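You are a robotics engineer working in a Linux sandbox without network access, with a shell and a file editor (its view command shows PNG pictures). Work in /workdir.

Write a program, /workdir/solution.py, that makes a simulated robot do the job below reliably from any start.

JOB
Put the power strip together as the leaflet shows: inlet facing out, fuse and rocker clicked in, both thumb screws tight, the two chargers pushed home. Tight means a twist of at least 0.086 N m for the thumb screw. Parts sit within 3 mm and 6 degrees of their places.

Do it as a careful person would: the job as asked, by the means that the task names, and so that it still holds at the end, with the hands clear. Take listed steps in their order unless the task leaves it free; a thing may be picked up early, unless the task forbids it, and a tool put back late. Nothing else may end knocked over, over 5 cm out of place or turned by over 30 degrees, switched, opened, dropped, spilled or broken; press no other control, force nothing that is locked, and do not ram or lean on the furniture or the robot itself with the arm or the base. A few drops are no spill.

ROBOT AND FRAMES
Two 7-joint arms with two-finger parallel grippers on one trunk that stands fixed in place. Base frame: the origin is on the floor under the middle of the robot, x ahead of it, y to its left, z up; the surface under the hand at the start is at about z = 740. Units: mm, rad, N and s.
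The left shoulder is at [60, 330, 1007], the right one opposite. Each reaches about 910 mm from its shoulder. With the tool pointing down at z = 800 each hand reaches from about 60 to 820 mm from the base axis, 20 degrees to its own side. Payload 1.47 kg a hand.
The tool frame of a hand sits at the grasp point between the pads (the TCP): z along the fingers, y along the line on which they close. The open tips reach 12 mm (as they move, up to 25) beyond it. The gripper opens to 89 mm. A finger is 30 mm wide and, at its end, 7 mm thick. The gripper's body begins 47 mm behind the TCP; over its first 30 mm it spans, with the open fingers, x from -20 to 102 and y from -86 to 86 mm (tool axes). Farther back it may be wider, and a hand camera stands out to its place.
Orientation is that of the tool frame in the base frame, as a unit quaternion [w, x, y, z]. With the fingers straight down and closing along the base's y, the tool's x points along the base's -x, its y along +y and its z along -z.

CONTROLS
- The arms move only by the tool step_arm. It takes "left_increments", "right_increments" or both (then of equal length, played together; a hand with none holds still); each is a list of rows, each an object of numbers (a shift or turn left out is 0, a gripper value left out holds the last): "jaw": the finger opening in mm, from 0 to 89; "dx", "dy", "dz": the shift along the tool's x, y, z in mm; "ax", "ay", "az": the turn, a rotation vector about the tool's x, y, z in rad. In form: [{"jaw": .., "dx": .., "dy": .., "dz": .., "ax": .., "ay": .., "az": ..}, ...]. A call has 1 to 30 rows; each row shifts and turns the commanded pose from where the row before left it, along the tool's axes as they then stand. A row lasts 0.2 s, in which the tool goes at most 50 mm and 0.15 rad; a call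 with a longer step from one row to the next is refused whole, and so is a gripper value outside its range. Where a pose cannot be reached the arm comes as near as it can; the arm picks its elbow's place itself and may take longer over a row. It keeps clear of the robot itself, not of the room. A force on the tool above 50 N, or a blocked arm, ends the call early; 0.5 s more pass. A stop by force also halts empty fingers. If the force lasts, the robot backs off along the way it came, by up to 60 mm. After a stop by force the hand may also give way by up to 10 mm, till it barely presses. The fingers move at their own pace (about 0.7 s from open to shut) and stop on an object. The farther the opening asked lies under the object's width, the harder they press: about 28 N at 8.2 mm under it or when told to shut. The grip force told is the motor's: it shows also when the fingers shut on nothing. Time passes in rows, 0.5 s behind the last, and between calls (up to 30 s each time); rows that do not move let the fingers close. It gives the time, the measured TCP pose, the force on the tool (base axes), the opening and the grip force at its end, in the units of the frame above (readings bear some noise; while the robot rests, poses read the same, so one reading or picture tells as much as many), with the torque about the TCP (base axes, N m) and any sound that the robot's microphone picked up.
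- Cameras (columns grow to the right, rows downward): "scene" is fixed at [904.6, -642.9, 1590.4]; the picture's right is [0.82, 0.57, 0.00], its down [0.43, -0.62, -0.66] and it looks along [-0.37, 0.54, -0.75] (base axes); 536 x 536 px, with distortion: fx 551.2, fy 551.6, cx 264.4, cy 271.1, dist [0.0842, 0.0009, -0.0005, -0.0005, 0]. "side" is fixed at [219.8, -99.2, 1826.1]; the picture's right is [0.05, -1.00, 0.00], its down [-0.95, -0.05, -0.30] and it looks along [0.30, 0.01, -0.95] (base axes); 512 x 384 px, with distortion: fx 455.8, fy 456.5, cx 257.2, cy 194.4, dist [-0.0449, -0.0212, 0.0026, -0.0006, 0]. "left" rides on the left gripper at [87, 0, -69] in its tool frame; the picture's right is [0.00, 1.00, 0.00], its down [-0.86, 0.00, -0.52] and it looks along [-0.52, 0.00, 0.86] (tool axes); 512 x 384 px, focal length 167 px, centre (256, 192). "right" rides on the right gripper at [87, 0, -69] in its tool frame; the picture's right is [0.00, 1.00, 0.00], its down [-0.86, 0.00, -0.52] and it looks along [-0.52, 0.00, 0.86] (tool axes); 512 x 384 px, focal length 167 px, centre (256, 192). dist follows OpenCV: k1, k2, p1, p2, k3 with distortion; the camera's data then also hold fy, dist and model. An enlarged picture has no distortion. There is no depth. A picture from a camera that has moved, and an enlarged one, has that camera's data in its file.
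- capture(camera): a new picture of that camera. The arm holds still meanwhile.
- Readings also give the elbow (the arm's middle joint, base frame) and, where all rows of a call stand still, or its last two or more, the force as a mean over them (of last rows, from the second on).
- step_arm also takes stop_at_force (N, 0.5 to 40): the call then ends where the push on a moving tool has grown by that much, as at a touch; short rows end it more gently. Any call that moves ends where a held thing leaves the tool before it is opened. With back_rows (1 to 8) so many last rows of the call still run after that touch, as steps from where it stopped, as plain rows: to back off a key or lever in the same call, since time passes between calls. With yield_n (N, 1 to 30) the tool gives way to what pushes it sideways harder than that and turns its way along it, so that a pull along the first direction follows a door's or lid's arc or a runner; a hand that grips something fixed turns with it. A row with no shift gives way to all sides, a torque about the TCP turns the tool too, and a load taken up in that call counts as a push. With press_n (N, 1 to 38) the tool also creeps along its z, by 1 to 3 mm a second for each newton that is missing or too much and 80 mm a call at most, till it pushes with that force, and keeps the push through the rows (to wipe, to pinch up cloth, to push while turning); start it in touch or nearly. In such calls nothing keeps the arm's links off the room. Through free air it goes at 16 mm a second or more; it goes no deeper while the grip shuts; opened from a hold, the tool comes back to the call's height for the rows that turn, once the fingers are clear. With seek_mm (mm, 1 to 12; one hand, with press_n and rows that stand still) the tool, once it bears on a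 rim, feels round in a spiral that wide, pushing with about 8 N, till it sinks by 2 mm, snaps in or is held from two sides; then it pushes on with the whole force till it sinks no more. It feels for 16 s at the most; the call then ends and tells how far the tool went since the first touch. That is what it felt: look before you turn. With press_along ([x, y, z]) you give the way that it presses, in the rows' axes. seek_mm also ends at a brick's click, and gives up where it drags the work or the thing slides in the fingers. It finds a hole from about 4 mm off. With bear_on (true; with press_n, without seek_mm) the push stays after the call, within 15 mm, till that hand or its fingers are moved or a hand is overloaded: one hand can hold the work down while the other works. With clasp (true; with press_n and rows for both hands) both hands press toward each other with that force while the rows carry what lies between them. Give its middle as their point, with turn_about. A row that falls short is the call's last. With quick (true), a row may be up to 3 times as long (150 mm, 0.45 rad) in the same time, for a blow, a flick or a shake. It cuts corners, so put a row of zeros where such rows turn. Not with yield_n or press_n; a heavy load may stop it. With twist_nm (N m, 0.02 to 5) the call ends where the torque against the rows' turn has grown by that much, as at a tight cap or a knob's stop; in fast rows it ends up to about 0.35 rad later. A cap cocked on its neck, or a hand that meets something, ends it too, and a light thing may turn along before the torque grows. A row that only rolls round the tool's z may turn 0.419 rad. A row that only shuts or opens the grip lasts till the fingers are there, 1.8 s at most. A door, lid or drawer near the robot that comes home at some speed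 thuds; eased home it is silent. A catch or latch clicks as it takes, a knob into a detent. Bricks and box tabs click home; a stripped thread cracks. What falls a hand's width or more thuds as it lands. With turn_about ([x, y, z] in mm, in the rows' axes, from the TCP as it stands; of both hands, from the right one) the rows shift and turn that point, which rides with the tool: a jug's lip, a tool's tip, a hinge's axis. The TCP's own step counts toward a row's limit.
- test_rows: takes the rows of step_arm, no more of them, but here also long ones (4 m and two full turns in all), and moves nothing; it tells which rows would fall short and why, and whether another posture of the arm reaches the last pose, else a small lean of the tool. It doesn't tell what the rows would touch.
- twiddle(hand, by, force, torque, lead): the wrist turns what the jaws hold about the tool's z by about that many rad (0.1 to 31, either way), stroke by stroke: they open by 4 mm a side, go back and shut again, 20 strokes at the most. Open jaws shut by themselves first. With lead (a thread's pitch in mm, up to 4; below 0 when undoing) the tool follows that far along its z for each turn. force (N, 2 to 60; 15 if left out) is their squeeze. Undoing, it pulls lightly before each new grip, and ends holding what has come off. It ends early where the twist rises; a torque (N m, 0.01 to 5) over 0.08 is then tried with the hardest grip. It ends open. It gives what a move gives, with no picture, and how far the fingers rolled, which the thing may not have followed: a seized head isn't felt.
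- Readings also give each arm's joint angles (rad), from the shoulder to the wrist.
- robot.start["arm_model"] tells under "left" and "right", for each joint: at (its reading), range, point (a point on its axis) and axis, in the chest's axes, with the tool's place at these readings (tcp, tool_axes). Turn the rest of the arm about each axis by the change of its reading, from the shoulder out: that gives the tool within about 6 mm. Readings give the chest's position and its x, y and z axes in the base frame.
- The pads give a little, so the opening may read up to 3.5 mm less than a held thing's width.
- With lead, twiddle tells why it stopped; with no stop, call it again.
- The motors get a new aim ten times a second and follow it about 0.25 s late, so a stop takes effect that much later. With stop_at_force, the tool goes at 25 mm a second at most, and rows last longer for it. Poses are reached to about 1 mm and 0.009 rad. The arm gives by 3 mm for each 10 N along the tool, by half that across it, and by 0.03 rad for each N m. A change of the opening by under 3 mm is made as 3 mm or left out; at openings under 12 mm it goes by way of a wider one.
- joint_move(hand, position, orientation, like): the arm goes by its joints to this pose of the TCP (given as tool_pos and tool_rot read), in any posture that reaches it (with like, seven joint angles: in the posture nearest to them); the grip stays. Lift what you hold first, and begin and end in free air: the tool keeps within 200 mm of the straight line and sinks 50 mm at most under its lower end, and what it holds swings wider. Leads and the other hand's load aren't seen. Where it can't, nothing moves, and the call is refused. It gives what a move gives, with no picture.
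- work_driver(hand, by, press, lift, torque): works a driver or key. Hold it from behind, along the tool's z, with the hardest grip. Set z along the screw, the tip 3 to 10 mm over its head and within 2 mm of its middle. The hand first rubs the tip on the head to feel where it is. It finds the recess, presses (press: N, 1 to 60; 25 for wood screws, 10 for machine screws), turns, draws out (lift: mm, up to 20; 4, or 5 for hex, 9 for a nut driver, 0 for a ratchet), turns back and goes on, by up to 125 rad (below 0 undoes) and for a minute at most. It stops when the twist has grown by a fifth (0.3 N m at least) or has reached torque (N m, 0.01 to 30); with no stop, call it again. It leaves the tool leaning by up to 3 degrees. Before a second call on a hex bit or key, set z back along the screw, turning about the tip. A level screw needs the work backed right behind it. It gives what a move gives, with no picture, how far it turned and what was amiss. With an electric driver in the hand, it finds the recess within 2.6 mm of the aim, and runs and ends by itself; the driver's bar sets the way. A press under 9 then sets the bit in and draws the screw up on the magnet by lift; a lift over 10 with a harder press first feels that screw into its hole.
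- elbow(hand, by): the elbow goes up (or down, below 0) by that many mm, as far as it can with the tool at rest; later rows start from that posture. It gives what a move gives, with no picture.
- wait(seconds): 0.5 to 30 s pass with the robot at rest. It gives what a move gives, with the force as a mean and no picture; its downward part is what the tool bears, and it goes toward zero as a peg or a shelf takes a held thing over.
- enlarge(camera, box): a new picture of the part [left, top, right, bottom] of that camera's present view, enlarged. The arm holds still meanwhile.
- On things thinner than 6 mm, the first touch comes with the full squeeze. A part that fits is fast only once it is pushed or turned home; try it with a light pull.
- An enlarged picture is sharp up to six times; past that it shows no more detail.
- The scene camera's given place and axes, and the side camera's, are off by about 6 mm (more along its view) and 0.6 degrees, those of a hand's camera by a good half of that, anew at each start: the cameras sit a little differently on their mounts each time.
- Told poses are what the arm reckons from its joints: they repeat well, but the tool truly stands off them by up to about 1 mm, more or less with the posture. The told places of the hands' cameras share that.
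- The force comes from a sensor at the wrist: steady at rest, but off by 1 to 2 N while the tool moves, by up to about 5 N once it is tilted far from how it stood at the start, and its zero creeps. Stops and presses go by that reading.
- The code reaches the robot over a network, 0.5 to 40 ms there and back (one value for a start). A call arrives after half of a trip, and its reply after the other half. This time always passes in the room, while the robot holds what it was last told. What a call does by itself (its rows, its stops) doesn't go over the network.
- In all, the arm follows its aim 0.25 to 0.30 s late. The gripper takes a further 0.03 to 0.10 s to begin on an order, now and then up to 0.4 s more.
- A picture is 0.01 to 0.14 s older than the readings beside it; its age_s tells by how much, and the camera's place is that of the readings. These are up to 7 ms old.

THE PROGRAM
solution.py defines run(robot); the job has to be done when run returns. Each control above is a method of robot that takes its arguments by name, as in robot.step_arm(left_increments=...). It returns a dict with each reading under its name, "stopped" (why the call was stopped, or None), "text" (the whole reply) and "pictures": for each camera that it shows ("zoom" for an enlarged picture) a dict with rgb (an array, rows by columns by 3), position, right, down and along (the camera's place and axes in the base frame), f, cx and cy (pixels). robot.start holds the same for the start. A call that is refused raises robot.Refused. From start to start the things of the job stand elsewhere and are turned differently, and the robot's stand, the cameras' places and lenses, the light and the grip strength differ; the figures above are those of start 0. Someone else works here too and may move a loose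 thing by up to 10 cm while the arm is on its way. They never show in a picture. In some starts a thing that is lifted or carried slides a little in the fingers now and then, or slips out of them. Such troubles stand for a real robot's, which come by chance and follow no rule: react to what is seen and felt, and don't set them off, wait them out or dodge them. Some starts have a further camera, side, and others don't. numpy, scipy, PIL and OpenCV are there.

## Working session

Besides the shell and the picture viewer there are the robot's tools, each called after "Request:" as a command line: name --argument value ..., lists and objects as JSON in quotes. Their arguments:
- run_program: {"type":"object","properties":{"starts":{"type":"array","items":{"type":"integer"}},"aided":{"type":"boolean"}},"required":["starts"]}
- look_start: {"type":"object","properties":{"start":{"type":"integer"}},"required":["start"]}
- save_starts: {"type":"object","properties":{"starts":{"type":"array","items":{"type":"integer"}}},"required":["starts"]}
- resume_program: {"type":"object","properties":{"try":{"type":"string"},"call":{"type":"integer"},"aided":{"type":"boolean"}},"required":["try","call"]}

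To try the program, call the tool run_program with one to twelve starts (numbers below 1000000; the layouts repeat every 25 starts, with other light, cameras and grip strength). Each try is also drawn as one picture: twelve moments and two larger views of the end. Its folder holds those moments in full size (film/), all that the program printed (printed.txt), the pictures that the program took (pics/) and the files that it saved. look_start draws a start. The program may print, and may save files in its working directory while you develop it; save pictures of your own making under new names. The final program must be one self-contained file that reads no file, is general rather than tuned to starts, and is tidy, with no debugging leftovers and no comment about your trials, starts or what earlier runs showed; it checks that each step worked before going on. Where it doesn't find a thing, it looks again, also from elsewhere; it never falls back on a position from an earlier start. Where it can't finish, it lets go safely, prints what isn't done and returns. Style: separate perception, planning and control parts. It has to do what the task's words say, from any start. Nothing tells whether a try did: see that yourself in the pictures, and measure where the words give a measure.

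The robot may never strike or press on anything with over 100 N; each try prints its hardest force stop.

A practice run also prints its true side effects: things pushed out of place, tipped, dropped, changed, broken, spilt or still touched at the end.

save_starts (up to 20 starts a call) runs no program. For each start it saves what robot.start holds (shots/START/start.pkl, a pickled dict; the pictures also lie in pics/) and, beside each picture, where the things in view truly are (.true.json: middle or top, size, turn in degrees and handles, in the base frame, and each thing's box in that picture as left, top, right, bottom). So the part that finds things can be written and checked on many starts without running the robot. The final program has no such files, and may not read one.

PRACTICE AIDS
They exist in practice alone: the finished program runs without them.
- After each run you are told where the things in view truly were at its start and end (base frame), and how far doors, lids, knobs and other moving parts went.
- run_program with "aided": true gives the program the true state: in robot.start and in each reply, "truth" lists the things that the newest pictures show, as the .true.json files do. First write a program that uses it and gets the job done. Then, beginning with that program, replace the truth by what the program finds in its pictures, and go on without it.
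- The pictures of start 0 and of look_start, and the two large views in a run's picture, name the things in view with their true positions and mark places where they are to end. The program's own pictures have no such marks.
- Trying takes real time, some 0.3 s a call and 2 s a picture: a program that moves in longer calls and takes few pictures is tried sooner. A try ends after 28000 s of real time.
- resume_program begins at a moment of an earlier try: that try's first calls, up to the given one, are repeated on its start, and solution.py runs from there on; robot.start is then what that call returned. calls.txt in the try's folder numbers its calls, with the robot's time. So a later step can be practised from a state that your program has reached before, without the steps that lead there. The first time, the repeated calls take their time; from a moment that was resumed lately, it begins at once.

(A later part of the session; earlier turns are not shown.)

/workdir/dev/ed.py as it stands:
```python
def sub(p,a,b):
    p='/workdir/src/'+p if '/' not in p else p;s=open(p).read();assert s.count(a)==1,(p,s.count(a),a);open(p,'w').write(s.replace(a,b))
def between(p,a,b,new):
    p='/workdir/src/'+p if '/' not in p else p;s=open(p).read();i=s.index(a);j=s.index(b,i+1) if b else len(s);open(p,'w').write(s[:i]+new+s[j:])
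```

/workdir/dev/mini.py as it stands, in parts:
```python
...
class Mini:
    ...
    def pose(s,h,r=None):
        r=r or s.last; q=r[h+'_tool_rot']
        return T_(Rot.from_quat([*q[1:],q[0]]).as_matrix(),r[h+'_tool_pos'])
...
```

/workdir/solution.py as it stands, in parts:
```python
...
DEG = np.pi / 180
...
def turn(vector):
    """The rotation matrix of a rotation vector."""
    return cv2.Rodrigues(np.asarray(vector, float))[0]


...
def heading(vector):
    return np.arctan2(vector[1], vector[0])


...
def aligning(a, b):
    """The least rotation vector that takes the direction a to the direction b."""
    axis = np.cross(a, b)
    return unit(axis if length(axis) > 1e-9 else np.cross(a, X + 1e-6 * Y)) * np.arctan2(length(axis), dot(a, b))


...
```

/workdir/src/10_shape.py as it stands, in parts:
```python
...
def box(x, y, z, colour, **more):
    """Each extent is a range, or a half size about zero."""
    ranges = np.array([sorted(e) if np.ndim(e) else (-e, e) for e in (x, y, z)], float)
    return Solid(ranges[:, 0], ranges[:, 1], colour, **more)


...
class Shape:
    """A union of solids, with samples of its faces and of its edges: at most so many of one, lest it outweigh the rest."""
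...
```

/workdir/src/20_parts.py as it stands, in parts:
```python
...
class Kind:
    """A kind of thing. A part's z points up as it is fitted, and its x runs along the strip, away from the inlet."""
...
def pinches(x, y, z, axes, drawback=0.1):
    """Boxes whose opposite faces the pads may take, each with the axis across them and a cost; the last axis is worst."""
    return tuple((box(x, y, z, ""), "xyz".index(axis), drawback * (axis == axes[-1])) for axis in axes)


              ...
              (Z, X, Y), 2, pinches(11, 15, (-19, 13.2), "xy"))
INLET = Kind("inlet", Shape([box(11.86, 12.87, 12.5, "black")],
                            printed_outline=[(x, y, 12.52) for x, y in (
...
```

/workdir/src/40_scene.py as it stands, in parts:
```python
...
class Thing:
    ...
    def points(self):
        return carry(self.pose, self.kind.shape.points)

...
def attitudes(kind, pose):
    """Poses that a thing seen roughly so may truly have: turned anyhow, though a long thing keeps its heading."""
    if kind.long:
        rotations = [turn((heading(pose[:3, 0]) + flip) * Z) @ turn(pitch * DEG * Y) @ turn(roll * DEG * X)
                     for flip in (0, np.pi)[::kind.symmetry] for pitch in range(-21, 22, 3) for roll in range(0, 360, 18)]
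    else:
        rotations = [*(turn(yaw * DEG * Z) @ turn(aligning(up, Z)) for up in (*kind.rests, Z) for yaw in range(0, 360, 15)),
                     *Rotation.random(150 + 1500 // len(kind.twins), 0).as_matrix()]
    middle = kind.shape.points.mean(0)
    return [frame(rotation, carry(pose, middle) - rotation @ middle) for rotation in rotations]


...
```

```bash
cd /workdir && sed -n 170,213p runs/026_start1471/log.txt | grep -v "rescan\|ident#" | cut -c1-170; echo; sed -n 236,257p runs/026_start1406/log.txt | cut -c1-170;  echo; sed -n 345,359p runs/026_start1436/log.txt | cut -c1-170
```

```text
STEP 1 rail
 plan rail [615.96 -62.25 766.1 ] 2.2s ('left', 'w', 8.5, 'lean', 32, 30, 'cost', 3.98, True, array([ 11.75, -23.  ,  27.46]))
  #187 t213.0 join l n0 j  [590.1 -85.1 832.6] F [ 0.1  0.6 -0.3] w 88.9 0.0 dq 0.01
  fit#188 follow cover e0.92 c0.91 seen1.00 d [-0.06 -0.56  0.11] [-0.03 -0.   -0.08] at [734.04 -76.2  756.5 ] 
  fit#189 follow rocker e0.82 c1.00 seen1.00 d [-0.47 -0.08 -0.08] [ 0.04  0.01 -0.93] at [563.53 -75.23 748.09] 
  fit#191 tight rail e0.87 c0.86 seen1.00 d [-0.64 -0.21 -0.25] [ 0.    0.   -0.06] at [615.32 -62.46 765.85] 
  #192 t215.9 step l n4 j22.5  [590.6 -84.9 832.9] F [ 0.2  0.9 -0.1] w 22.3 0.0 
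  #193 t216.7 step l n1 j  [590.6 -84.9 832.9] F [ 0.3  0.7 -0.2] w 22.3 0.1 
  #194 t219.4 step l n11 j {'stop_at_force': 5} [591.3 -84.9 783. ] F [ 0.   0.8 -0.1] w 22.3 0.1 
  #195 t220.6 step l n2 j0.0  [591.2 -84.9 783. ] F [-0.1  1.   0.1] w 8.6 28.0 
  #196 t222.2 step l n5 j  [591.6 -84.4 821.1] F [ 0.3  1.  -0.4] w 8.6 28.0 
  TRUE brass contact rail [615. -61. 804. -90.  61.]
  fit#197 held rail e0.89 c0.95 seen0.97 d [-0.93 -0.01 -0.14] [ 0.17 -0.02  0.09] at [615.47 -61.7  803.64] 0.89/0.88/0.84
  #198 t223.6 join l n0 j  [591.1 -84.3 861.4] F [ 0.3  0.9 -0.4] w 8.6 27.6 dq 0.00
  #199 t228.3 join l n0 j  [641.4 -45.2 853. ] F [ 0.   0.7 -0.4] w 8.6 28.0 dq 0.01
  TRUE brass contact rail [645. -68. 823.  90.   4.]
  fit#200 held rail e0.79 c0.93 seen0.97 d [-0.3   0.02  0.06] [-0.29 -0.02 -0.05] at [645.95 -68.29 823.72] 0.79/0.81/0.80
  fit#201 locate base e0.90 c0.81 seen0.76 d [-0.47  0.07  0.21] [-0.02  0.01  0.05] at [635.72 -30.16 747.21] 
  #202 t230.3 step l n4 j {'stop_at_force': 5} [640.8 -45.6 833.2] F [-0.2  1.  -0.3] w 8.6 28.2 
  TRUE brass contact rail [645. -68. 803.  90.   4.]
  fit#203 held rail e0.78 c0.85 seen0.97 d [-0.01  0.   -0.01] [-0.02 -0.02 -0.04] at [645.4  -68.52 804.27] 0.78/0.81/0.80
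  #204 t237.3 step l n30 j {'stop_at_force': 3.5} [640.2 -45.8 799. ] F [ 0.1  0.5 -0.5] w 8.6 28.1 
  #205 t239.5 step l n8 j {'stop_at_force': 3.5} [639.9 -46.2 792.8] F [-0.1  0.8  0.6] w 8.6 27.7  stopped in row 8 (left hand): force
  high 0.68
  #206 t240.7 step l n2 j13.6  [639.8 -46.2 792.8] F [ 0.1  0.5 -0.1] w 14.0 0.0 
  #207 t242.2 step l n5 j  [639.8 -46.2 838.2] F [-0.1  0.6 -0.3] w 14.0 0.1 
  #208 t244.4 step l n5 j89.0  [639.8 -46.3 838.1] F [-0.1  0.6 -0.3] w 88.9 0.0 
  TRUE brass contact rail [645. -69. 763.  90.   0.]
  fit#209 locate base e0.89 c0.74 seen0.76 d [0.2  0.06 0.33] [-0.01 -0.03  0.03] at [635.92 -30.09 747.33] 
  fit#210 inspect rail e0.77 c0.57 seen0.97 d [0.27 0.08 0.02] [-0.01 -0.01 -0.03] at [645.73 -69.   763.36] 0.77/0.62
  fit#210 inspect rail e0.77 c0.57 seen0.97 d [0.27 0.08 0.02] [-0.01 -0.01 -0.03] at [645.73 -69.   763.36] 0.77/0.77/0.78
  misfit [-0.08  0.27  0.03  0.03]
== state 2 call 210 cpu 118
STEP 2 rail
 plan rail [654.31 174.76 749.92] 0.2s ('left', 'w', 8.5, 'lean', 0, 0, 'cost', 3.05, True, array([ -6.  , -23.  ,  27.25]))
  #211 t250.4 join l n0 j  [677.5 180.5 826.8] F [-0.2  0.1  0.2] w 88.9 0.0 dq 0.04
  fit#212 follow rail e0.80 c0.98 seen0.95 d [ 0.86  0.54 -0.31] [-0.01 -0.01 -0.1 ] at [655.18 175.3  749.61] 
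  #213 t252.9 step l n4 j22.5  [677.  180.7 827. ] F [-0.3  0.1  0.2] w 22.3 0.0 
  #214 t253.6 step l n1 j  [678.3 181.7 827. ] F [-0.4 -0.1  0.3] w 22.3 0.1 
  #215 t256.4 step l n11 j {'stop_at_force': 5} [678.1 181.2 776.5] F [-0.4  0.   0.4] w 22.3 0.0 
  #216 t257.5 step l n2 j0.0  [678.  181.2 776.4] F [-0.3  0.2  0.3] w 8.6 28.0 
  #217 t258.8 step l n6 j  [679.  180.9 809.7] F [-0.8  0.6  1.1] w 0.0 22.8  stopped in row 5 (left hand): the held thing left the tool
>> rail: the part slipped from the fingers
  FORGET rail [656. 175. 782.] assemble

  fit#241 locate base e0.79 c0.86 seen0.78 d [-0.3   0.89  0.38] [-0.06 -0.01  0.1 ] at [535.72 -79.48 747.38] 
  fit#242 inspect rail e0.69 c0.58 seen0.98 d [0.86 0.49 0.06] [-0.02 -0.02 -0.11] at [ 546.31 -117.93  763.49] 0.69/0.66
  fit#242 inspect rail e0.69 c0.58 seen0.98 d [0.86 0.49 0.06] [-0.02 -0.02 -0.11] at [ 546.31 -117.93  763.49] 0.69/0.72/0.77
  misfit [-0.48  0.87  0.1   0.11]
== state 2 call 242 cpu 131
STEP 2 rail
 plan rail [ 598.58 -140.64  743.45] 1.1s ('right', 'w', 8.5, 'lean', 0, 0, 'cost', 13.12, False, array([12.5 , 23.  , 22.71]))
  #243 t287.7 join l n0 j  [534.3 299.1 989.6] F [0.3 0.  0. ] w 88.7 0.0 dq 0.09
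  #244 t289.7 join l n0 j  [ 290.1  469.4 1019.8] F [ 0.2 -0.1 -0.1] w 88.7 0.0 dq 0.02
  #245 t293.4 join r n0 j  [ 611.1 -162.9  816.1] F [0.  0.6 0.2] w 88.7 0.0 dq 0.05
  fit#246 follow cover e0.89 c0.81 seen0.75 d [1.47 0.56 0.58] [ 0.08 -0.02  0.05] at [676.79 -94.26 756.96] 
  fit#247 follow thumb screw e0.71 c0.99 seen0.90 d [1.57 0.72 0.19] [ 0.02  0.   -0.38] at [ 639.09 -100.03  749.07] 
  fit#248 tight rail e0.85 c0.98 seen1.00 d [0.29 0.47 0.39] [ 0.01 -0.01 -0.09] at [ 598.86 -140.18  743.84] 
  #249 t296.5 step r n4 j22.5  [ 611.2 -163.3  816.3] F [-0.1  0.5  0.5] w 22.3 0.1 
  #250 t297.2 step r n1 j  [ 612.4 -162.5  816.8] F [0.  0.4 0.3] w 22.3 0.2 
  #251 t299.8 step r n10 j {'stop_at_force': 5} [ 612.2 -162.8  767.9] F [0.3 0.6 0.3] w 22.3 0.0 
  #252 t302.1 step r n12 j {'stop_at_force': 3} [ 612.  -162.8  765.6] F [0.  0.7 1. ] w 22.3 0.5  stopped in row 9 (right hand): force
  #253 t302.9 step r n1 j  [ 611.8 -162.6  766.6] F [0.  0.7 0.5] w 22.3 0.0 
  #254 t304.3 step r n2 j0.0  [ 611.8 -162.6  766.6] F [0.2 0.7 0.4] w 8.7 28.1 
  #255 t305.7 step r n5 j  [ 612.  -162.9  807. ] F [0.1 0.4 0.7] w 0.0 20.2  stopped in row 5 (right hand): the held thing left the tool
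>> rail: the part slipped from the fingers
  FORGET rail [ 599. -140.  784.] assemble

  fit#345 study rail e0.83 c0.90 seen0.98 d [ 0.52 -0.07  2.58] [-1.58 -0.96 -0.22] at [ 594.66 -187.13  765.67] 
  STUDIED rail s0.72 kept True [ 594.66 -187.13  765.67] 90 2 11s
== state 1b call 345 cpu 163
STEP 1 rail
 plan rail [ 594.66 -187.13  765.67] 0.1s ('right', 'w', 8.5, 'lean', 14, 15, 'cost', 2.75, True, array([  6.39, -23.  ,  25.69]))
  #346 t422.3 join r n0 j  [ 594.8 -209.4  842.2] F [-0.5  0.  -0.5] w 88.8 0.1 dq 0.01
  fit#347 follow cover e0.92 c0.99 seen0.61 d [ 0.2   0.1  -0.11] [0.02 0.04 0.03] at [ 682.81 -145.08  756.25] 
  fit#348 tight rail e0.82 c0.76 seen1.00 d [-0.31 -0.05 -0.17] [-0.01  0.01 -0.02] at [ 594.34 -187.18  765.5 ] 
  #349 t424.7 step r n4 j22.5  [ 595.  -209.4  842.7] F [-0.2 -0.2 -0.4] w 22.4 0.0 
  #350 t425.5 step r n1 j  [ 594.8 -208.4  842.6] F [-0.1  0.  -0.4] w 22.4 0.1 
  #351 t428.3 step r n11 j {'stop_at_force': 5} [ 594.7 -209.6  793. ] F [-0.2  0.  -0.4] w 22.4 0.1 
  #352 t429.4 step r n2 j0.0  [ 594.7 -209.7  793.1] F [-0.2 -0.2 -0.2] w 8.8 27.8 
  #353 t431.1 step r n6 j  [ 594.8 -209.6  849. ] F [-0.3 -0.1 -0.7] w 0.0 22.8  stopped in row 6 (right hand): the held thing left the tool
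>> rail: the part slipped from the fingers
  FORGET rail [ 595. -187.  822.] assemble
```

```bash
cd /workdir && awk 'length>120{print FILENAME":"FNR": "$0}' src/*.py; python3 -m pyflakes --version; python3 -m pycodestyle --version; cat dev/mock.py | head -70
```

```text
src/10_shape.py:41:     """A union of solids, with samples of its faces and of its edges: at most so many of one, lest it outweigh the rest."""
src/20_parts.py:24:     """Boxes whose opposite faces the pads may take, each with the axis across them and a cost; the last axis is worst."""
src/20_parts.py:83: SWITCH = Kind("switch block", Shape([box(10.85, 14.85, (-19, 13.2), "blue"), box(2.93, 4.9, (13.2, 19), "white")]), "blue",
src/30_vision.py:283:     """Fits a shape to pictures from several sides at once. Each rates it with a little leeway for its camera's place."""
src/40_scene.py:69:                      for flip in (0, np.pi)[::kind.symmetry] for pitch in range(-21, 22, 3) for roll in range(0, 360, 18)]
src/40_scene.py:71:         rotations = [*(turn(yaw * DEG * Z) @ turn(aligning(up, Z)) for up in (*kind.rests, Z) for yaw in range(0, 360, 15)),
src/40_scene.py:100:     """The straight piece, facing the robot and so long at most, that has the most points: its axes, and those in them."""
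# logic test: fake arm, perception replaced by beliefs, random faults.  mock.py start faultrate [seed]
import sys;_a=sys.argv[1:];__name__='x';exec(open('/workdir/dev/t_plan.py').read())
ST,RATE=int(_a[0]),float(_a[1]);rng=np.random.default_rng(int(_a[2]) if len(_a)>2 else 0);bad=lambda k=1:rng.random()<RATE*k
class R:
    class Refused(Exception):pass
    def __init__(s):
        s.T={h:frame(FINGERS_DOWN,(400,y,1000)) for h,y in zip(HANDS,(250,-250))};s.q={h:postures(h,s.T[h])[0][postures(h,s.T[h])[1].argmin()] for h in HANDS};s.w=dict(left=88.8,right=88.8);s.start=s.rep();s.n=0
    def rep(s,stopped=None,text=''):
        d=dict(stopped=stopped,text=text)
        for h in HANDS: d.update({h+'_tool_pos':s.T[h][:3,3].tolist(),h+'_tool_rot':np.roll(Rotation.from_matrix(s.T[h][:3,:3]).as_quat(),1).tolist(),h+'_joint angles':s.q[h].tolist(),h+'_contact_force':[0,0,0],h+'_grip_width':s.w[h]})
        return d
    def step_arm(s,**k):
        h='left' if 'left_increments' in k else 'right';rows=k[h+'_increments'];assert 0<len(rows)<=30;json.dumps(k)
        for r in rows:
            v=np.array([r[a] for a in('dx','dy','dz','ax','ay','az')]);assert length(v[:3])<50 and length(v[3:])<.15
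            s.T[h]=s.T[h]@frame(turn(v[3:]),v[:3])
            if 'jaw' in r: assert 0<=r['jaw']<=89;s.w[h]=r['jaw'] or (0 if bad() else G.pop('w',0))
        q=postures(h,s.T[h])[0]
        if len(q): s.q[h]=q[length(q-s.q[h]).argmin()]
        if W.held and bad(.15): s.w[h]=0;return s.rep('left')
        return s.rep('force' if 'stop_at_force' in k and bad() else None,'heard: snap' if k.get('press_n',0)>20 and not bad(8) else '')
    def joint_move(s,hand,position,orientation,like):
        if bad(.3): raise s.Refused('no')
        s.q[hand]=np.array(like);s.T[hand]=arm_at(hand,s.q[hand][None])[0][0];return s.rep()
    def twiddle(s,**k): json.dumps(k);return s.rep('the torque asked for' if rng.random()<.4 else None)
    def enlarge(s,camera,box):
        assert box[0]>=-1e-6 and box[1]>=-1e-6 and box[2]<=512+1e-6 and box[3]<=384+1e-6,box
        C=s.T[camera]@CAMERA_IN_TOOL;z=512/(box[2]-box[0])
        return dict(pictures=dict(zoom=dict(rgb=np.zeros((384,512,3),'u1')+np.uint8(TABLE_RGB),position=C[:3,3],right=C[:3,0],down=C[:3,1],along=C[:3,2],f=167.4*z,cx=(256-box[0])*z,cy=(192-box[1])*z)))
G={}
def fit(p,sh,pose,prior,*a,**k): return Estimate(pose,prior.covariance,.9,.9,1.)
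def best_fit(p,sh,poses,radius,cov,*a,**k): return Estimate(nudged(poses[0],rng.normal(size=6)*[.25,.25,.1,.002,.002,.002]*(8 if bad() and sh is not BASE.shape else 1)),cov,.9,.9,1.)
def plainest(m,*e): return replace(e[0],edges=.1) if bad() else e[0]
Camera.study_fingers=lambda s:None;REF=load(ST)
def lt(s,p): s.table_low,s.table_high=REF.table_low,REF.table_high
Scene.learn_table=lt
def scan(s,cam,*a,**k):
    for t in REF.things:
        if len(s.of_kind(t.kind))<COUNTS.get(t.kind,1) and not bad(3) and all(length(o.position-t.position)>9 for o in s.of_kind(t.kind)): s.things.append(Thing(t.kind,t.pose,t.score))
search_views=lambda P,sh,poses,keep:[];fit_views=lambda P,sh,pose:Estimate(pose,None,.1 if bad() else .9,.9,1.)
Scene.scan=scan;_p=Handler.pick
def pick(s,t,tr): G['w']=tr.grip.width;return _p(s,t,tr)
Handler.pick=pick;_i=Body.__init__
def init(s,r):
    global W;W=s;_i(s,r)
Body.__init__=init;msgs=[];_print=print;print=msgs.append
t0=time.time()
try: run(R())
finally: _print(ST,f'{time.time()-t0:.0f}s',len(msgs),sorted({m.split(': ',1)[-1][-28:] for m in msgs[:-1]}),msgs[-1:])
python3.13: No module named pyflakes
python3.13: No module named pycodestyle
```

```bash
cd /workdir && cat > /tmp/e1.py <<'EOF'
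exec(open('/workdir/dev/ed.py').read())
sub('10_shape.py','"""A union of solids, with samples of its faces and of its edges: at most so many of one, lest it outweigh the rest."""','"""A union of solids, with samples of its faces and edges: so many of one at most, lest it outweigh the rest."""')
sub('20_parts.py','"""Boxes whose opposite faces the pads may take, each with the axis across them and a cost; the last axis is worst."""','"""A box whose faces the pads may take, once for each axis across them, with a cost for the last of these."""')
between('20_parts.py','SWITCH = Kind(','INLET = Kind(','''SWITCH = Kind("switch block", Shape([box(10.85, 14.85, (-19, 13.2), "blue"), box(2.93, 4.9, (13.2, 19), "white")]),
              "blue", (Z, X, Y), 2, pinches(11, 15, (-19, 13.2), "xy"))
''')
sub('30_vision.py','''"""Fits a shape to pictures from several sides at once. Each rates it with a little leeway for its camera's place."""''','''"""Fits a shape to pictures from several sides at once. Each rates it with some leeway for its camera's place."""''')
between('40_scene.py','''    if kind.long:
        rotations''','    middle = kind.shape.points.mean(0)','''    if kind.long:
        yaws = heading(pose[:3, 0]) + np.array([0, np.pi])[::kind.symmetry]
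        rotations = [turn(yaw * Z) @ turn(pitch * DEG * Y) @ turn(roll * DEG * X)
                     for yaw in yaws for pitch in range(-21, 22, 3) for roll in range(0, 360, 18)]
    else:
        lying = [turn(yaw * DEG * Z) @ turn(aligning(up, Z)) for up in (*kind.rests, Z) for yaw in range(0, 360, 15)]
        rotations = [*lying, *Rotation.random(150 + 1500 // len(kind.twins), 0).as_matrix()]
''')
sub('40_scene.py','"""The straight piece, facing the robot and so long at most, that has the most points: its axes, and those in them."""','"""The straight piece facing the robot, so long at most, that has the most points: its axes, and those in them."""')
EOF
python3 /tmp/e1.py; awk 'length>120{print FILENAME":"FNR": "$0}' src/*.py; export OMP_NUM_THREADS=1; (python3 dev/mock.py 101 0.02 1 2>&1 | tail -3) & python3 dev/mock.py 228 0.03 2 2>&1 | tail -3; wait; ./mk.py final; wc solution.py; grep -n "log(\|truth\|open(" solution.py | head
```

```text
101 92s 6 ["'t seen to stand in its hole", 'et something on its way down'] ['The power strip is assembled.']
228 98s 4 ['art slipped from the fingers', 'et something on its way down', 'mm, not on the green charger'] ['The power strip is assembled.']
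  2269  13905 117656 solution.py
614:        red, green, blue = cv2.split(np.log(cv2.blur(self.smooth, (3, 3)) * self.balance + 6))
615:        return red - green, blue - green, np.maximum(np.maximum(red, green), blue) - np.log(TABLE_RGB[1] + 6)
790:        tints = np.log((pixels[:, ::2] + 6) / (pixels[:, 1:2] + 6))
1011:                blobs.append((abs(np.log(size)), blob))
```

Request:
run_program --starts '[1475,1476,1477,1478,1479,1480,1481,1482,1483,1484,1485,1486]'

```text
start 1475: the program ran to its end; ended at 1225 s after 644 calls; force stops 0; side effects: none; picture: runs/027_start1475/film.png
truly, at the start (base frame, mm): copper earth bar middle [568.0, 260.0, 757.0], turned -77.0 degrees; brass contact rail middle [642.0, 316.0, 758.0], turned 81.0 degrees; brass contact rail middle [711.0, 143.0, 750.0], turned 90.0 degrees; mains inlet middle [462.0, -21.0, 752.0], turned -15.0 degrees; switch block middle [437.0, 102.0, 759.0], turned -133.0 degrees; socket cup middle [448.0, -328.0, 758.0], turned -173.0 degrees; socket cup middle [453.0, -236.0, 758.0], turned -161.0 degrees; socket cup middle [459.0, -522.0, 758.0], turned -75.0 degrees; socket cup middle [604.0, -400.0, 758.0], turned -47.0 degrees; strip cover middle [697.0, -137.0, 756.0], turned -86.0 degrees; cartridge fuse middle [426.0, -68.0, 743.0], turned -92.0 degrees; red rocker middle [482.0, -145.0, 748.0], turned -1.0 degrees; thumb screw middle [748.0, 146.0, 749.0], turned -166.0 degrees; thumb screw middle [431.0, -156.0, 749.0], turned 62.0 degrees; green charger middle [821.0, 206.0, 758.0], turned -108.0 degrees; yellow charger middle [467.0, 40.0, 758.0], turned -10.0 degrees
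truly, at the end (base frame, mm): copper earth bar middle [585.0, -119.0, 762.0], turned 90.0 degrees; brass contact rail middle [575.0, -118.0, 763.0], turned 90.0 degrees; brass contact rail middle [594.0, -119.0, 763.0], turned 90.0 degrees; mains inlet middle [584.0, 65.0, 765.0], turned -90.0 degrees; switch block middle [584.0, -4.0, 772.0], turned 90.0 degrees; socket cup middle [584.0, -142.0, 771.0], turned 90.0 degrees; socket cup middle [584.0, -188.0, 771.0], turned 90.0 degrees; socket cup middle [584.0, -96.0, 771.0], turned 90.0 degrees; socket cup middle [584.0, -50.0, 771.0], turned 90.0 degrees; strip cover middle [584.0, -79.0, 775.0], turned -90.0 degrees; cartridge fuse middle [585.0, 24.0, 766.0], turned -90.0 degrees; red rocker middle [584.0, -4.0, 793.0], turned 89.0 degrees; thumb screw middle [584.0, -225.0, 792.0], turned -175.0 degrees; thumb screw middle [584.0, 46.0, 792.0], turned -119.0 degrees; green charger middle [584.0, -50.0, 792.0], turned -90.0 degrees; yellow charger middle [583.0, -142.0, 792.0], turned -90.0 degrees
The power strip is assembled.

start 1476: the program ran to its end; ended at 592 s after 473 calls; force stops 0; side effects: none; picture: runs/027_start1476/film.png
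truly, at the start (base frame, mm): copper earth bar middle [682.0, 200.0, 757.0], turned -84.0 degrees; brass contact rail middle [791.0, 61.0, 750.0], turned 3.0 degrees; brass contact rail middle [763.0, 190.0, 758.0], turned -90.0 degrees; mains inlet middle [558.0, 79.0, 752.0], turned 98.0 degrees; switch block middle [619.0, -157.0, 759.0], turned 83.0 degrees; socket cup middle [623.0, -449.0, 758.0], turned 104.0 degrees; socket cup middle [745.0, -458.0, 758.0], turned -77.0 degrees; socket cup middle [693.0, -546.0, 758.0], turned 160.0 degrees; socket cup middle [592.0, -525.0, 758.0], turned 27.0 degrees; strip cover middle [818.0, -175.0, 756.0], turned -104.0 degrees; cartridge fuse middle [581.0, -198.0, 743.0], turned -81.0 degrees; red rocker middle [557.0, -240.0, 748.0], turned -129.0 degrees; thumb screw middle [529.0, 191.0, 749.0], turned 64.0 degrees; thumb screw middle [620.0, -49.0, 749.0], turned -83.0 degrees; green charger middle [855.0, 166.0, 758.0], turned 53.0 degrees; yellow charger middle [607.0, 12.0, 758.0], turned -155.0 degrees
truly, at the end (base frame, mm): copper earth bar middle [684.0, -169.0, 762.0], turned -90.0 degrees; brass contact rail middle [731.0, -84.0, 760.0], turned 62.0 degrees; brass contact rail middle [693.0, -170.0, 763.0], turned -90.0 degrees; mains inlet middle [558.0, 79.0, 752.0], turned 98.0 degrees; switch block middle [619.0, -157.0, 759.0], turned 83.0 degrees; socket cup middle [623.0, -449.0, 758.0], turned 104.0 degrees; socket cup middle [745.0, -458.0, 758.0], turned -77.0 degrees; socket cup middle [693.0, -546.0, 758.0], turned 160.0 degrees; socket cup middle [592.0, -525.0, 758.0], turned 27.0 degrees; strip cover middle [818.0, -175.0, 756.0], turned -104.0 degrees; cartridge fuse middle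 [581.0, -198.0, 743.0], turned -81.0 degrees; red rocker middle [557.0, -240.0, 748.0], turned -129.0 degrees; thumb screw middle [529.0, 191.0, 749.0], turned 64.0 degrees; thumb screw middle [620.0, -49.0, 749.0], turned -83.0 degrees; green charger middle [855.0, 166.0, 758.0], turned 53.0 degrees; yellow charger middle [607.0, 12.0, 758.0], turned -155.0 degrees
rail: the part slipped from the fingers
rail: no grip on the rail was found
rail: no grip on the rail was found
rail: no grip on the rail was found
rail: no grip on the rail was found
rail: no grip on the rail was found
rail: no grip on the rail was found
rail: no grip on the rail was found
rail: no grip on the rail was found
rail: no grip on the rail was found
Giving up: no grip on the rail was found
Not done: rail, fuse, switch block, inlet, socket cup, socket cup, socket cup, socket cup, cover, rocker, thumb screw, thumb screw, green charger, yellow charger

start 1477: the program ran to its end; ended at 1184 s after 658 calls; force stops 0; side effects: none; picture: runs/027_start1477/film.png
truly, at the start (base frame, mm): copper earth bar middle [649.0, 364.0, 757.0], turned -85.0 degrees; brass contact rail middle [731.0, 284.0, 758.0], turned 87.0 degrees; brass contact rail middle [815.0, 278.0, 750.0], turned -94.0 degrees; mains inlet middle [566.0, 45.0, 752.0], turned -97.0 degrees; switch block middle [506.0, 52.0, 759.0], turned -120.0 degrees; socket cup middle [692.0, -345.0, 758.0], turned -16.0 degrees; socket cup middle [736.0, -264.0, 758.0], turned 106.0 degrees; socket cup middle [564.0, -207.0, 758.0], turned -179.0 degrees; socket cup middle [602.0, -382.0, 758.0], turned 27.0 degrees; strip cover middle [751.0, -23.0, 756.0], turned 93.0 degrees; cartridge fuse middle [493.0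, -93.0, 743.0], turned -104.0 degrees; red rocker middle [548.0, -290.0, 748.0], turned -69.0 degrees; thumb screw middle [742.0, 168.0, 749.0], turned 39.0 degrees; thumb screw middle [626.0, 469.0, 749.0], turned 62.0 degrees; green charger middle [486.0, 164.0, 758.0], turned 164.0 degrees; yellow charger middle [477.0, 274.0, 758.0], turned 82.0 degrees
truly, at the end (base frame, mm): copper earth bar middle [635.0, -69.0, 762.0], turned 90.0 degrees; brass contact rail middle [645.0, -69.0, 763.0], turned 90.0 degrees; brass contact rail middle [626.0, -69.0, 763.0], turned -90.0 degrees; mains inlet middle [634.0, 114.0, 765.0], turned -90.0 degrees; switch block middle [635.0, 45.0, 772.0], turned 90.0 degrees; socket cup middle [635.0, -46.0, 771.0], turned 90.0 degrees; socket cup middle [635.0, -92.0, 771.0], turned -90.0 degrees; socket cup middle [635.0, 0.0, 771.0], turned -90.0 degrees; socket cup middle [635.0, -138.0, 771.0], turned -90.0 degrees; strip cover middle [635.0, -31.0, 775.0], turned -90.0 degrees; cartridge fuse middle [635.0, 74.0, 766.0], turned 90.0 degrees; red rocker middle [635.0, 45.0, 793.0], turned 91.0 degrees; thumb screw middle [635.0, -175.0, 792.0], turned 164.0 degrees; thumb screw middle [635.0, 96.0, 792.0], turned 3.0 degrees; green charger middle [634.0, 0.0, 792.0], turned 90.0 degrees; yellow charger middle [635.0, -92.0, 792.0], turned 90.0 degrees
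The power strip is assembled.

start 1478: the program ran to its end; ended at 1269 s after 661 calls; force stops 0; side effects: none; picture: runs/027_start1478/film.png
truly, at the start (base frame, mm): copper earth bar middle [272.0, 53.0, 749.0], turned 86.0 degrees; brass contact rail middle [448.0, 229.0, 758.0], turned -92.0 degrees; brass contact rail middle [554.0, 137.0, 750.0], turned -115.0 degrees; mains inlet middle [311.0, -246.0, 752.0], turned -17.0 degrees; switch block middle [331.0, 50.0, 759.0], turned 26.0 degrees; socket cup middle [510.0, -372.0, 758.0], turned -47.0 degrees; socket cup middle [461.0, -297.0, 758.0], turned -99.0 degrees; socket cup middle [299.0, -386.0, 758.0], turned 50.0 degrees; socket cup middle [623.0, -357.0, 758.0], turned 38.0 degrees; strip cover middle [548.0, -140.0, 756.0], turned -85.0 degrees; cartridge fuse middle [350.0, -171.0, 743.0], turned -69.0 degrees; red rocker middle [283.0, -127.0, 748.0], turned 44.0 degrees; thumb screw middle [393.0, 360.0, 749.0], turned -56.0 degrees; thumb screw middle [277.0, 246.0, 749.0], turned -17.0 degrees; green charger middle [300.0, 349.0, 758.0], turned -134.0 degrees; yellow charger middle [675.0, 314.0, 758.0], turned 89.0 degrees
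truly, at the end (base frame, mm): copper earth bar middle [435.0, -119.0, 762.0], turned -90.0 degrees; brass contact rail middle [444.0, -119.0, 763.0], turned -90.0 degrees; brass contact rail middle [425.0, -119.0, 763.0], turned 90.0 degrees; mains inlet middle [434.0, 65.0, 765.0], turned -90.0 degrees; switch block middle [434.0, -3.0, 772.0], turned -90.0 degrees; socket cup middle [434.0, -142.0, 771.0], turned -90.0 degrees; socket cup middle [434.0, -49.0, 771.0], turned 90.0 degrees; socket cup middle [434.0, -96.0, 771.0], turned -90.0 degrees; socket cup middle [434.0, -188.0, 771.0], turned -90.0 degrees; strip cover middle [434.0, -79.0, 775.0], turned -90.0 degrees; cartridge fuse middle [435.0, 24.0, 766.0], turned 90.0 degrees; red rocker middle [434.0, -3.0, 793.0], turned -90.0 degrees; thumb screw middle [434.0, 46.0, 792.0], turned 65.0 degrees; thumb screw middle [434.0, -225.0, 792.0], turned 152.0 degrees; green charger middle [433.0, -49.0, 792.0], turned 90.0 degrees; yellow charger middle [433.0, -142.0, 792.0], turned 90.0 degrees
rail: no free way was found for the arm
rail: no free way was found for the arm
The power strip is assembled.

start 1479: the program ran to its end; ended at 1465 s after 830 calls; force stops 0; side effects: none; picture: runs/027_start1479/film.png
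truly, at the start (base frame, mm): copper earth bar middle [894.0, 163.0, 749.0], turned 159.0 degrees; brass contact rail middle [630.0, 213.0, 758.0], turned 95.0 degrees; brass contact rail middle [692.0, 90.0, 758.0], turned -6.0 degrees; mains inlet middle [561.0, -167.0, 752.0], turned -9.0 degrees; switch block middle [454.0, -186.0, 759.0], turned 14.0 degrees; socket cup middle [526.0, -375.0, 758.0], turned 63.0 degrees; socket cup middle [662.0, -484.0, 758.0], turned 64.0 degrees; socket cup middle [641.0, -344.0, 758.0], turned -117.0 degrees; socket cup middle [610.0, -600.0, 758.0], turned -74.0 degrees; strip cover middle [776.0, -236.0, 756.0], turned -89.0 degrees; cartridge fuse middle [504.0, -78.0, 743.0], turned -69.0 degrees; red rocker middle [508.0, -294.0, 748.0], turned 130.0 degrees; thumb screw middle [725.0, 69.0, 749.0], turned -169.0 degrees; thumb screw middle [453.0, 81.0, 749.0], turned -66.0 degrees; green charger middle [497.0, 151.0, 758.0], turned 8.0 degrees; yellow charger middle [515.0, 3.0, 758.0], turned 54.0 degrees
truly, at the end (base frame, mm): copper earth bar middle [635.0, -169.0, 762.0], turned 90.0 degrees; brass contact rail middle [625.0, -169.0, 763.0], turned -90.0 degrees; brass contact rail middle [644.0, -169.0, 763.0], turned -90.0 degrees; mains inlet middle [634.0, 14.0, 765.0], turned -90.0 degrees; switch block middle [634.0, -54.0, 772.0], turned 90.0 degrees; socket cup middle [634.0, -192.0, 771.0], turned -90.0 degrees; socket cup middle [635.0, -146.0, 771.0], turned -90.0 degrees; socket cup middle [634.0, -238.0, 771.0], turned -90.0 degrees; socket cup middle [634.0, -100.0, 771.0], turned 90.0 degrees; strip cover middle [634.0, -130.0, 775.0], turned -90.0 degrees; cartridge fuse middle [635.0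, -26.0, 766.0], turned 90.0 degrees; red rocker middle [634.0, -54.0, 793.0], turned -90.0 degrees; thumb screw middle [635.0, -275.0, 792.0], turned 106.0 degrees; thumb screw middle [634.0, -4.0, 792.0], turned 168.0 degrees; green charger middle [633.0, -100.0, 792.0], turned 90.0 degrees; yellow charger middle [633.0, -192.0, 792.0], turned -90.0 degrees
earth bar: the part slipped from the fingers
rail: the part slipped from the fingers
rail: the part slipped from the fingers
The power strip is assembled.

start 1480: the program ran to its end; ended at 1199 s after 664 calls; force stops 0; side effects: none; picture: runs/027_start1480/film.png
truly, at the start (base frame, mm): copper earth bar middle [625.0, 190.0, 757.0], turned -90.0 degrees; brass contact rail middle [688.0, 190.0, 758.0], turned -87.0 degrees; brass contact rail middle [837.0, 109.0, 750.0], turned -123.0 degrees; mains inlet middle [452.0, -75.0, 752.0], turned 25.0 degrees; switch block middle [620.0, -328.0, 759.0], turned -161.0 degrees; socket cup middle [724.0, -390.0, 758.0], turned 175.0 degrees; socket cup middle [568.0, -574.0, 758.0], turned 52.0 degrees; socket cup middle [526.0, -219.0, 758.0], turned -14.0 degrees; socket cup middle [621.0, -449.0, 758.0], turned 111.0 degrees; strip cover middle [727.0, -153.0, 756.0], turned -95.0 degrees; cartridge fuse middle [501.0, -44.0, 743.0], turned -90.0 degrees; red rocker middle [565.0, -360.0, 748.0], turned -180.0 degrees; thumb screw middle [825.0, -51.0, 749.0], turned -88.0 degrees; thumb screw middle [516.0, -83.0, 749.0], turned -150.0 degrees; green charger middle [463.0, 27.0, 758.0], turned -74.0 degrees; yellow charger middle [479.0, 252.0, 758.0], turned 102.0 degrees
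truly, at the end (base frame, mm): copper earth bar middle [634.0, -168.0, 762.0], turned -90.0 degrees; brass contact rail middle [644.0, -168.0, 763.0], turned -90.0 degrees; brass contact rail middle [625.0, -168.0, 763.0], turned -90.0 degrees; mains inlet middle [634.0, 15.0, 765.0], turned -90.0 degrees; switch block middle [634.0, -54.0, 772.0], turned 90.0 degrees; socket cup middle [634.0, -191.0, 771.0], turned -90.0 degrees; socket cup middle [634.0, -237.0, 771.0], turned -90.0 degrees; socket cup middle [634.0, -99.0, 771.0], turned 90.0 degrees; socket cup middle [634.0, -145.0, 771.0], turned -90.0 degrees; strip cover middle [634.0, -130.0, 775.0], turned -90.0 degrees; cartridge fuse middle [635.0, -25.0, 766.0], turned -90.0 degrees; red rocker middle [634.0, -54.0, 793.0], turned -89.0 degrees; thumb screw middle [635.0, -274.0, 792.0], turned -43.0 degrees; thumb screw middle [634.0, -3.0, 792.0], turned -166.0 degrees; green charger middle [633.0, -99.0, 792.0], turned -90.0 degrees; yellow charger middle [634.0, -191.0, 792.0], turned 90.0 degrees
The power strip is assembled.

start 1481: the program ran to its end; ended at 1224 s after 620 calls; force stops 0; side effects: none; picture: runs/027_start1481/film.png
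truly, at the start (base frame, mm): copper earth bar middle [525.0, 240.0, 757.0], turned -90.0 degrees; brass contact rail middle [563.0, 244.0, 758.0], turned -95.0 degrees; brass contact rail middle [699.0, 191.0, 755.0], turned -171.0 degrees; mains inlet middle [469.0, -119.0, 752.0], turned 134.0 degrees; switch block middle [700.0, 137.0, 759.0], turned -4.0 degrees; socket cup middle [493.0, -312.0, 758.0], turned 97.0 degrees; socket cup middle [445.0, -390.0, 758.0], turned -106.0 degrees; socket cup middle [569.0, -352.0, 758.0], turned -68.0 degrees; socket cup middle [697.0, -334.0, 758.0], turned -161.0 degrees; strip cover middle [676.0, -95.0, 756.0], turned -85.0 degrees; cartridge fuse middle [439.0, 16.0, 743.0], turned -66.0 degrees; red rocker middle [372.0, -190.0, 748.0], turned 75.0 degrees; thumb screw middle [638.0, -101.0, 749.0], turned -174.0 degrees; thumb screw middle [415.0, 254.0, 749.0], turned -23.0 degrees; green charger middle [622.0, 121.0, 758.0], turned -84.0 degrees; yellow charger middle [454.0, 79.0, 758.0], turned -146.0 degrees
truly, at the end (base frame, mm): copper earth bar middle [535.0, -118.0, 762.0], turned 90.0 degrees; brass contact rail middle [545.0, -118.0, 763.0], turned 90.0 degrees; brass contact rail middle [526.0, -118.0, 763.0], turned 90.0 degrees; mains inlet middle [535.0, 65.0, 765.0], turned -90.0 degrees; switch block middle [535.0, -3.0, 772.0], turned 90.0 degrees; socket cup middle [535.0, -95.0, 771.0], turned -90.0 degrees; socket cup middle [535.0, -141.0, 771.0], turned 90.0 degrees; socket cup middle [535.0, -49.0, 771.0], turned 90.0 degrees; socket cup middle [535.0, -187.0, 771.0], turned 90.0 degrees; strip cover middle [535.0, -79.0, 775.0], turned -90.0 degrees; cartridge fuse middle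 [535.0, 25.0, 766.0], turned -90.0 degrees; red rocker middle [535.0, -3.0, 793.0], turned -91.0 degrees; thumb screw middle [535.0, -224.0, 792.0], turned 138.0 degrees; thumb screw middle [535.0, 47.0, 792.0], turned -166.0 degrees; green charger middle [534.0, -49.0, 792.0], turned 90.0 degrees; yellow charger middle [535.0, -141.0, 792.0], turned -90.0 degrees
The power strip is assembled.

start 1482: the program ran to its end; ended at 1262 s after 699 calls; force stops 0; side effects: none; picture: runs/027_start1482/film.png
truly, at the start (base frame, mm): copper earth bar middle [722.0, 455.0, 757.0], turned 117.0 degrees; brass contact rail middle [861.0, 234.0, 750.0], turned 94.0 degrees; brass contact rail middle [763.0, 255.0, 758.0], turned -89.0 degrees; mains inlet middle [619.0, 119.0, 752.0], turned 63.0 degrees; switch block middle [527.0, 144.0, 759.0], turned -53.0 degrees; socket cup middle [766.0, -198.0, 758.0], turned -92.0 degrees; socket cup middle [601.0, -91.0, 758.0], turned -177.0 degrees; socket cup middle [608.0, -161.0, 758.0], turned 88.0 degrees; socket cup middle [800.0, -346.0, 758.0], turned 2.0 degrees; strip cover middle [838.0, -48.0, 756.0], turned -88.0 degrees; cartridge fuse middle [548.0, 88.0, 743.0], turned -68.0 degrees; red rocker middle [548.0, -251.0, 748.0], turned 179.0 degrees; thumb screw middle [699.0, 329.0, 757.0], turned -104.0 degrees; thumb screw middle [549.0, 463.0, 749.0], turned -108.0 degrees; green charger middle [533.0, 350.0, 758.0], turned -112.0 degrees; yellow charger middle [573.0, 218.0, 758.0], turned -34.0 degrees
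truly, at the end (base frame, mm): copper earth bar middle [684.0, -19.0, 762.0], turned 90.0 degrees; brass contact rail middle [675.0, -19.0, 763.0], turned 90.0 degrees; brass contact rail middle [694.0, -19.0, 763.0], turned -90.0 degrees; mains inlet middle [684.0, 164.0, 765.0], turned -90.0 degrees; switch block middle [684.0, 96.0, 772.0], turned 90.0 degrees; socket cup middle [684.0, -88.0, 771.0], turned -90.0 degrees; socket cup middle [684.0, 50.0, 771.0], turned 90.0 degrees; socket cup middle [684.0, 3.0, 771.0], turned -90.0 degrees; socket cup middle [684.0, -42.0, 771.0], turned 90.0 degrees; strip cover middle [684.0, 20.0, 775.0], turned -90.0 degrees; cartridge fuse middle [685.0, 124.0, 766.0], turned -90.0 degrees; red rocker middle [684.0, 96.0, 793.0], turned -90.0 degrees; thumb screw middle [684.0, -125.0, 792.0], turned -164.0 degrees; thumb screw middle [684.0, 146.0, 792.0], turned -169.0 degrees; green charger middle [683.0, 50.0, 792.0], turned 90.0 degrees; yellow charger middle [683.0, -42.0, 792.0], turned -90.0 degrees
switch block: a part isn't where it was
The power strip is assembled.

start 1483: the program ran to its end; ended at 1979 s after 1248 calls; force stops 0; side effects: none; picture: runs/027_start1483/film.png
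truly, at the start (base frame, mm): copper earth bar middle [711.0, 158.0, 754.0], turned 152.0 degrees; brass contact rail middle [505.0, 23.0, 750.0], turned -2.0 degrees; brass contact rail middle [462.0, 321.0, 750.0], turned -152.0 degrees; mains inlet middle [388.0, 67.0, 752.0], turned 96.0 degrees; switch block middle [393.0, -266.0, 759.0], turned -149.0 degrees; socket cup middle [712.0, -528.0, 758.0], turned -45.0 degrees; socket cup middle [432.0, -578.0, 758.0], turned -135.0 degrees; socket cup middle [511.0, -465.0, 758.0], turned -125.0 degrees; socket cup middle [595.0, -418.0, 758.0], turned 101.0 degrees; strip cover middle [635.0, -177.0, 756.0], turned -97.0 degrees; cartridge fuse middle [374.0, -171.0, 743.0], turned -105.0 degrees; red rocker middle [471.0, -193.0, 748.0], turned 90.0 degrees; thumb screw middle [717.0, -132.0, 749.0], turned 148.0 degrees; thumb screw middle [506.0, 189.0, 757.0], turned 135.0 degrees; green charger middle [426.0, -56.0, 758.0], turned -31.0 degrees; yellow charger middle [679.0, 38.0, 758.0], turned -61.0 degrees
truly, at the end (base frame, mm): copper earth bar middle [534.0, -219.0, 762.0], turned 90.0 degrees; brass contact rail middle [525.0, -219.0, 763.0], turned -90.0 degrees; brass contact rail middle [544.0, -219.0, 763.0], turned -90.0 degrees; mains inlet middle [534.0, -36.0, 765.0], turned -90.0 degrees; switch block middle [534.0, -104.0, 772.0], turned 90.0 degrees; socket cup middle [534.0, -288.0, 771.0], turned 90.0 degrees; socket cup middle [534.0, -151.0, 771.0], turned 90.0 degrees; socket cup middle [534.0, -196.0, 771.0], turned 90.0 degrees; socket cup middle [534.0, -242.0, 771.0], turned -90.0 degrees; strip cover middle [534.0, -180.0, 775.0], turned -90.0 degrees; cartridge fuse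 middle [535.0, -76.0, 766.0], turned -90.0 degrees; red rocker middle [534.0, -104.0, 793.0], turned 91.0 degrees; thumb screw middle [534.0, -325.0, 792.0], turned -75.0 degrees; thumb screw middle [534.0, -54.0, 792.0], turned 70.0 degrees; green charger middle [534.0, -151.0, 792.0], turned -90.0 degrees; yellow charger middle [534.0, -242.0, 792.0], turned -90.0 degrees
earth bar: no grip on the earth bar was found
earth bar: no free way was found for the arm
earth bar: no free way was found for the arm
earth bar: no free way was found for the arm
earth bar: no free way was found for the arm
switch block: a part isn't where it was
switch block: a part isn't where it was
socket cup: no free way was found for the arm
socket cup: no free way was found for the arm
socket cup: no free way was found for the arm
socket cup: no free way was found for the arm
The power strip is assembled.

start 1484: the program ran to its end; ended at 1223 s after 647 calls; force stops 0; side effects: none; picture: runs/027_start1484/film.png
truly, at the start (base frame, mm): copper earth bar middle [675.0, 290.0, 757.0], turned -90.0 degrees; brass contact rail middle [771.0, 437.0, 750.0], turned 164.0 degrees; brass contact rail middle [812.0, 344.0, 756.0], turned 18.0 degrees; mains inlet middle [534.0, 288.0, 752.0], turned 95.0 degrees; switch block middle [602.0, 45.0, 759.0], turned -79.0 degrees; socket cup middle [521.0, -289.0, 758.0], turned 99.0 degrees; socket cup middle [672.0, -276.0, 758.0], turned 120.0 degrees; socket cup middle [525.0, -81.0, 758.0], turned -146.0 degrees; socket cup middle [682.0, -380.0, 758.0], turned -112.0 degrees; strip cover middle [810.0, -28.0, 756.0], turned -87.0 degrees; cartridge fuse middle [581.0, 6.0, 743.0], turned -115.0 degrees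; red rocker middle [573.0, 150.0, 748.0], turned 157.0 degrees; thumb screw middle [763.0, 232.0, 757.0], turned -56.0 degrees; thumb screw middle [822.0, 165.0, 749.0], turned 74.0 degrees; green charger middle [514.0, 107.0, 758.0], turned -112.0 degrees; yellow charger middle [559.0, 213.0, 758.0], turned -100.0 degrees
truly, at the end (base frame, mm): copper earth bar middle [685.0, -70.0, 762.0], turned -90.0 degrees; brass contact rail middle [694.0, -70.0, 763.0], turned 90.0 degrees; brass contact rail middle [675.0, -70.0, 763.0], turned 90.0 degrees; mains inlet middle [684.0, 114.0, 765.0], turned -90.0 degrees; switch block middle [684.0, 45.0, 772.0], turned 90.0 degrees; socket cup middle [684.0, -47.0, 771.0], turned -90.0 degrees; socket cup middle [685.0, 0.0, 771.0], turned 90.0 degrees; socket cup middle [684.0, -139.0, 771.0], turned 90.0 degrees; socket cup middle [684.0, -93.0, 771.0], turned 90.0 degrees; strip cover middle [685.0, -30.0, 775.0], turned -90.0 degrees; cartridge fuse middle [685.0, 74.0, 766.0], turned 90.0 degrees; red rocker middle [684.0, 45.0, 793.0], turned 90.0 degrees; thumb screw middle [684.0, 96.0, 792.0], turned 90.0 degrees; thumb screw middle [685.0, -175.0, 792.0], turned 162.0 degrees; green charger middle [684.0, 0.0, 792.0], turned 90.0 degrees; yellow charger middle [683.0, -93.0, 792.0], turned 90.0 degrees
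cover: no grip on the cover was found
The power strip is assembled.

start 1485: the program ran to its end; ended at 1252 s after 637 calls; force stops 0; side effects: none; picture: runs/027_start1485/film.png
truly, at the start (base frame, mm): copper earth bar middle [511.0, 329.0, 757.0], turned -89.0 degrees; brass contact rail middle [730.0, 345.0, 750.0], turned -23.0 degrees; brass contact rail middle [613.0, 340.0, 758.0], turned -90.0 degrees; mains inlet middle [362.0, 18.0, 752.0], turned -17.0 degrees; switch block middle [462.0, 97.0, 759.0], turned -142.0 degrees; socket cup middle [516.0, -186.0, 758.0], turned 74.0 degrees; socket cup middle [415.0, -315.0, 758.0], turned -133.0 degrees; socket cup middle [710.0, -98.0, 758.0], turned -169.0 degrees; socket cup middle [495.0, -403.0, 758.0], turned 40.0 degrees; strip cover middle [624.0, -45.0, 756.0], turned 87.0 degrees; cartridge fuse middle [407.0, 93.0, 743.0], turned -74.0 degrees; red rocker middle [377.0, -124.0, 748.0], turned -50.0 degrees; thumb screw middle [461.0, 0.0, 749.0], turned -110.0 degrees; thumb screw middle [436.0, 200.0, 749.0], turned 69.0 degrees; green charger middle [356.0, 284.0, 758.0], turned -180.0 degrees; yellow charger middle [703.0, 172.0, 758.0], turned -113.0 degrees
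truly, at the end (base frame, mm): copper earth bar middle [535.0, -19.0, 762.0], turned 90.0 degrees; brass contact rail middle [525.0, -19.0, 763.0], turned 90.0 degrees; brass contact rail middle [544.0, -19.0, 763.0], turned -90.0 degrees; mains inlet middle [534.0, 164.0, 765.0], turned -90.0 degrees; switch block middle [534.0, 95.0, 772.0], turned 90.0 degrees; socket cup middle [534.0, 50.0, 771.0], turned -90.0 degrees; socket cup middle [534.0, -42.0, 771.0], turned 90.0 degrees; socket cup middle [534.0, -88.0, 771.0], turned 90.0 degrees; socket cup middle [534.0, 4.0, 771.0], turned 90.0 degrees; strip cover middle [534.0, 19.0, 775.0], turned -90.0 degrees; cartridge fuse middle [534.0, 124.0, 766.0], turned 90.0 degrees; red rocker middle [534.0, 95.0, 793.0], turned 90.0 degrees; thumb screw middle [534.0, -125.0, 792.0], turned -57.0 degrees; thumb screw middle [534.0, 146.0, 792.0], turned -119.0 degrees; green charger middle [533.0, 50.0, 792.0], turned 90.0 degrees; yellow charger middle [533.0, -42.0, 792.0], turned -90.0 degrees
socket cup: a part isn't where it was
The power strip is assembled.

start 1486: the program ran to its end; ended at 1131 s after 692 calls; force stops 0; side effects: none; picture: runs/027_start1486/film.png
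truly, at the start (base frame, mm): copper earth bar middle [605.0, 274.0, 757.0], turned 78.0 degrees; brass contact rail middle [745.0, 226.0, 750.0], turned 91.0 degrees; brass contact rail middle [663.0, 190.0, 758.0], turned -90.0 degrees; mains inlet middle [462.0, 62.0, 752.0], turned -173.0 degrees; switch block middle [430.0, -308.0, 759.0], turned -48.0 degrees; socket cup middle [469.0, -217.0, 758.0], turned 111.0 degrees; socket cup middle [711.0, -389.0, 758.0], turned 55.0 degrees; socket cup middle [521.0, -418.0, 758.0], turned 28.0 degrees; socket cup middle [447.0, -476.0, 758.0], turned -157.0 degrees; strip cover middle [683.0, -145.0, 756.0], turned -96.0 degrees; cartridge fuse middle [461.0, -71.0, 743.0], turned -97.0 degrees; red rocker middle [503.0, -4.0, 748.0], turned -144.0 degrees; thumb screw middle [552.0, 331.0, 749.0], turned 160.0 degrees; thumb screw middle [567.0, 62.0, 752.0], turned -162.0 degrees; green charger middle [438.0, 182.0, 758.0], turned 107.0 degrees; yellow charger middle [431.0, 120.0, 758.0], turned 177.0 degrees
truly, at the end (base frame, mm): copper earth bar middle [585.0, -169.0, 762.0], turned 90.0 degrees; brass contact rail middle [594.0, -169.0, 763.0], turned 90.0 degrees; brass contact rail middle [575.0, -169.0, 763.0], turned -90.0 degrees; mains inlet middle [584.0, 15.0, 765.0], turned -90.0 degrees; switch block middle [584.0, -54.0, 772.0], turned 90.0 degrees; socket cup middle [584.0, -100.0, 771.0], turned -90.0 degrees; socket cup middle [584.0, -146.0, 771.0], turned -90.0 degrees; socket cup middle [585.0, -238.0, 771.0], turned -90.0 degrees; socket cup middle [585.0, -192.0, 771.0], turned 90.0 degrees; strip cover middle [584.0, -130.0, 775.0], turned -90.0 degrees; cartridge fuse middle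 [585.0, -26.0, 766.0], turned 90.0 degrees; red rocker middle [584.0, -54.0, 793.0], turned -90.0 degrees; thumb screw middle [584.0, -4.0, 792.0], turned -164.0 degrees; thumb screw middle [567.0, 62.0, 752.0], turned -162.0 degrees; green charger middle [438.0, 182.0, 758.0], turned 107.0 degrees; yellow charger middle [431.0, 120.0, 758.0], turned 177.0 degrees
thumb screw: no grip on the thumb screw was found
thumb screw: no grip on the thumb screw was found
thumb screw: no grip on the thumb screw was found
thumb screw: no grip on the thumb screw was found
thumb screw: no grip on the thumb screw was found
thumb screw: no grip on the thumb screw was found
thumb screw: no grip on the thumb screw was found
thumb screw: no grip on the thumb screw was found
thumb screw: no grip on the thumb screw was found
thumb screw: no grip on the thumb screw was found
Giving up: no grip on the thumb screw was found
Not done: thumb screw, green charger, yellow charger
```

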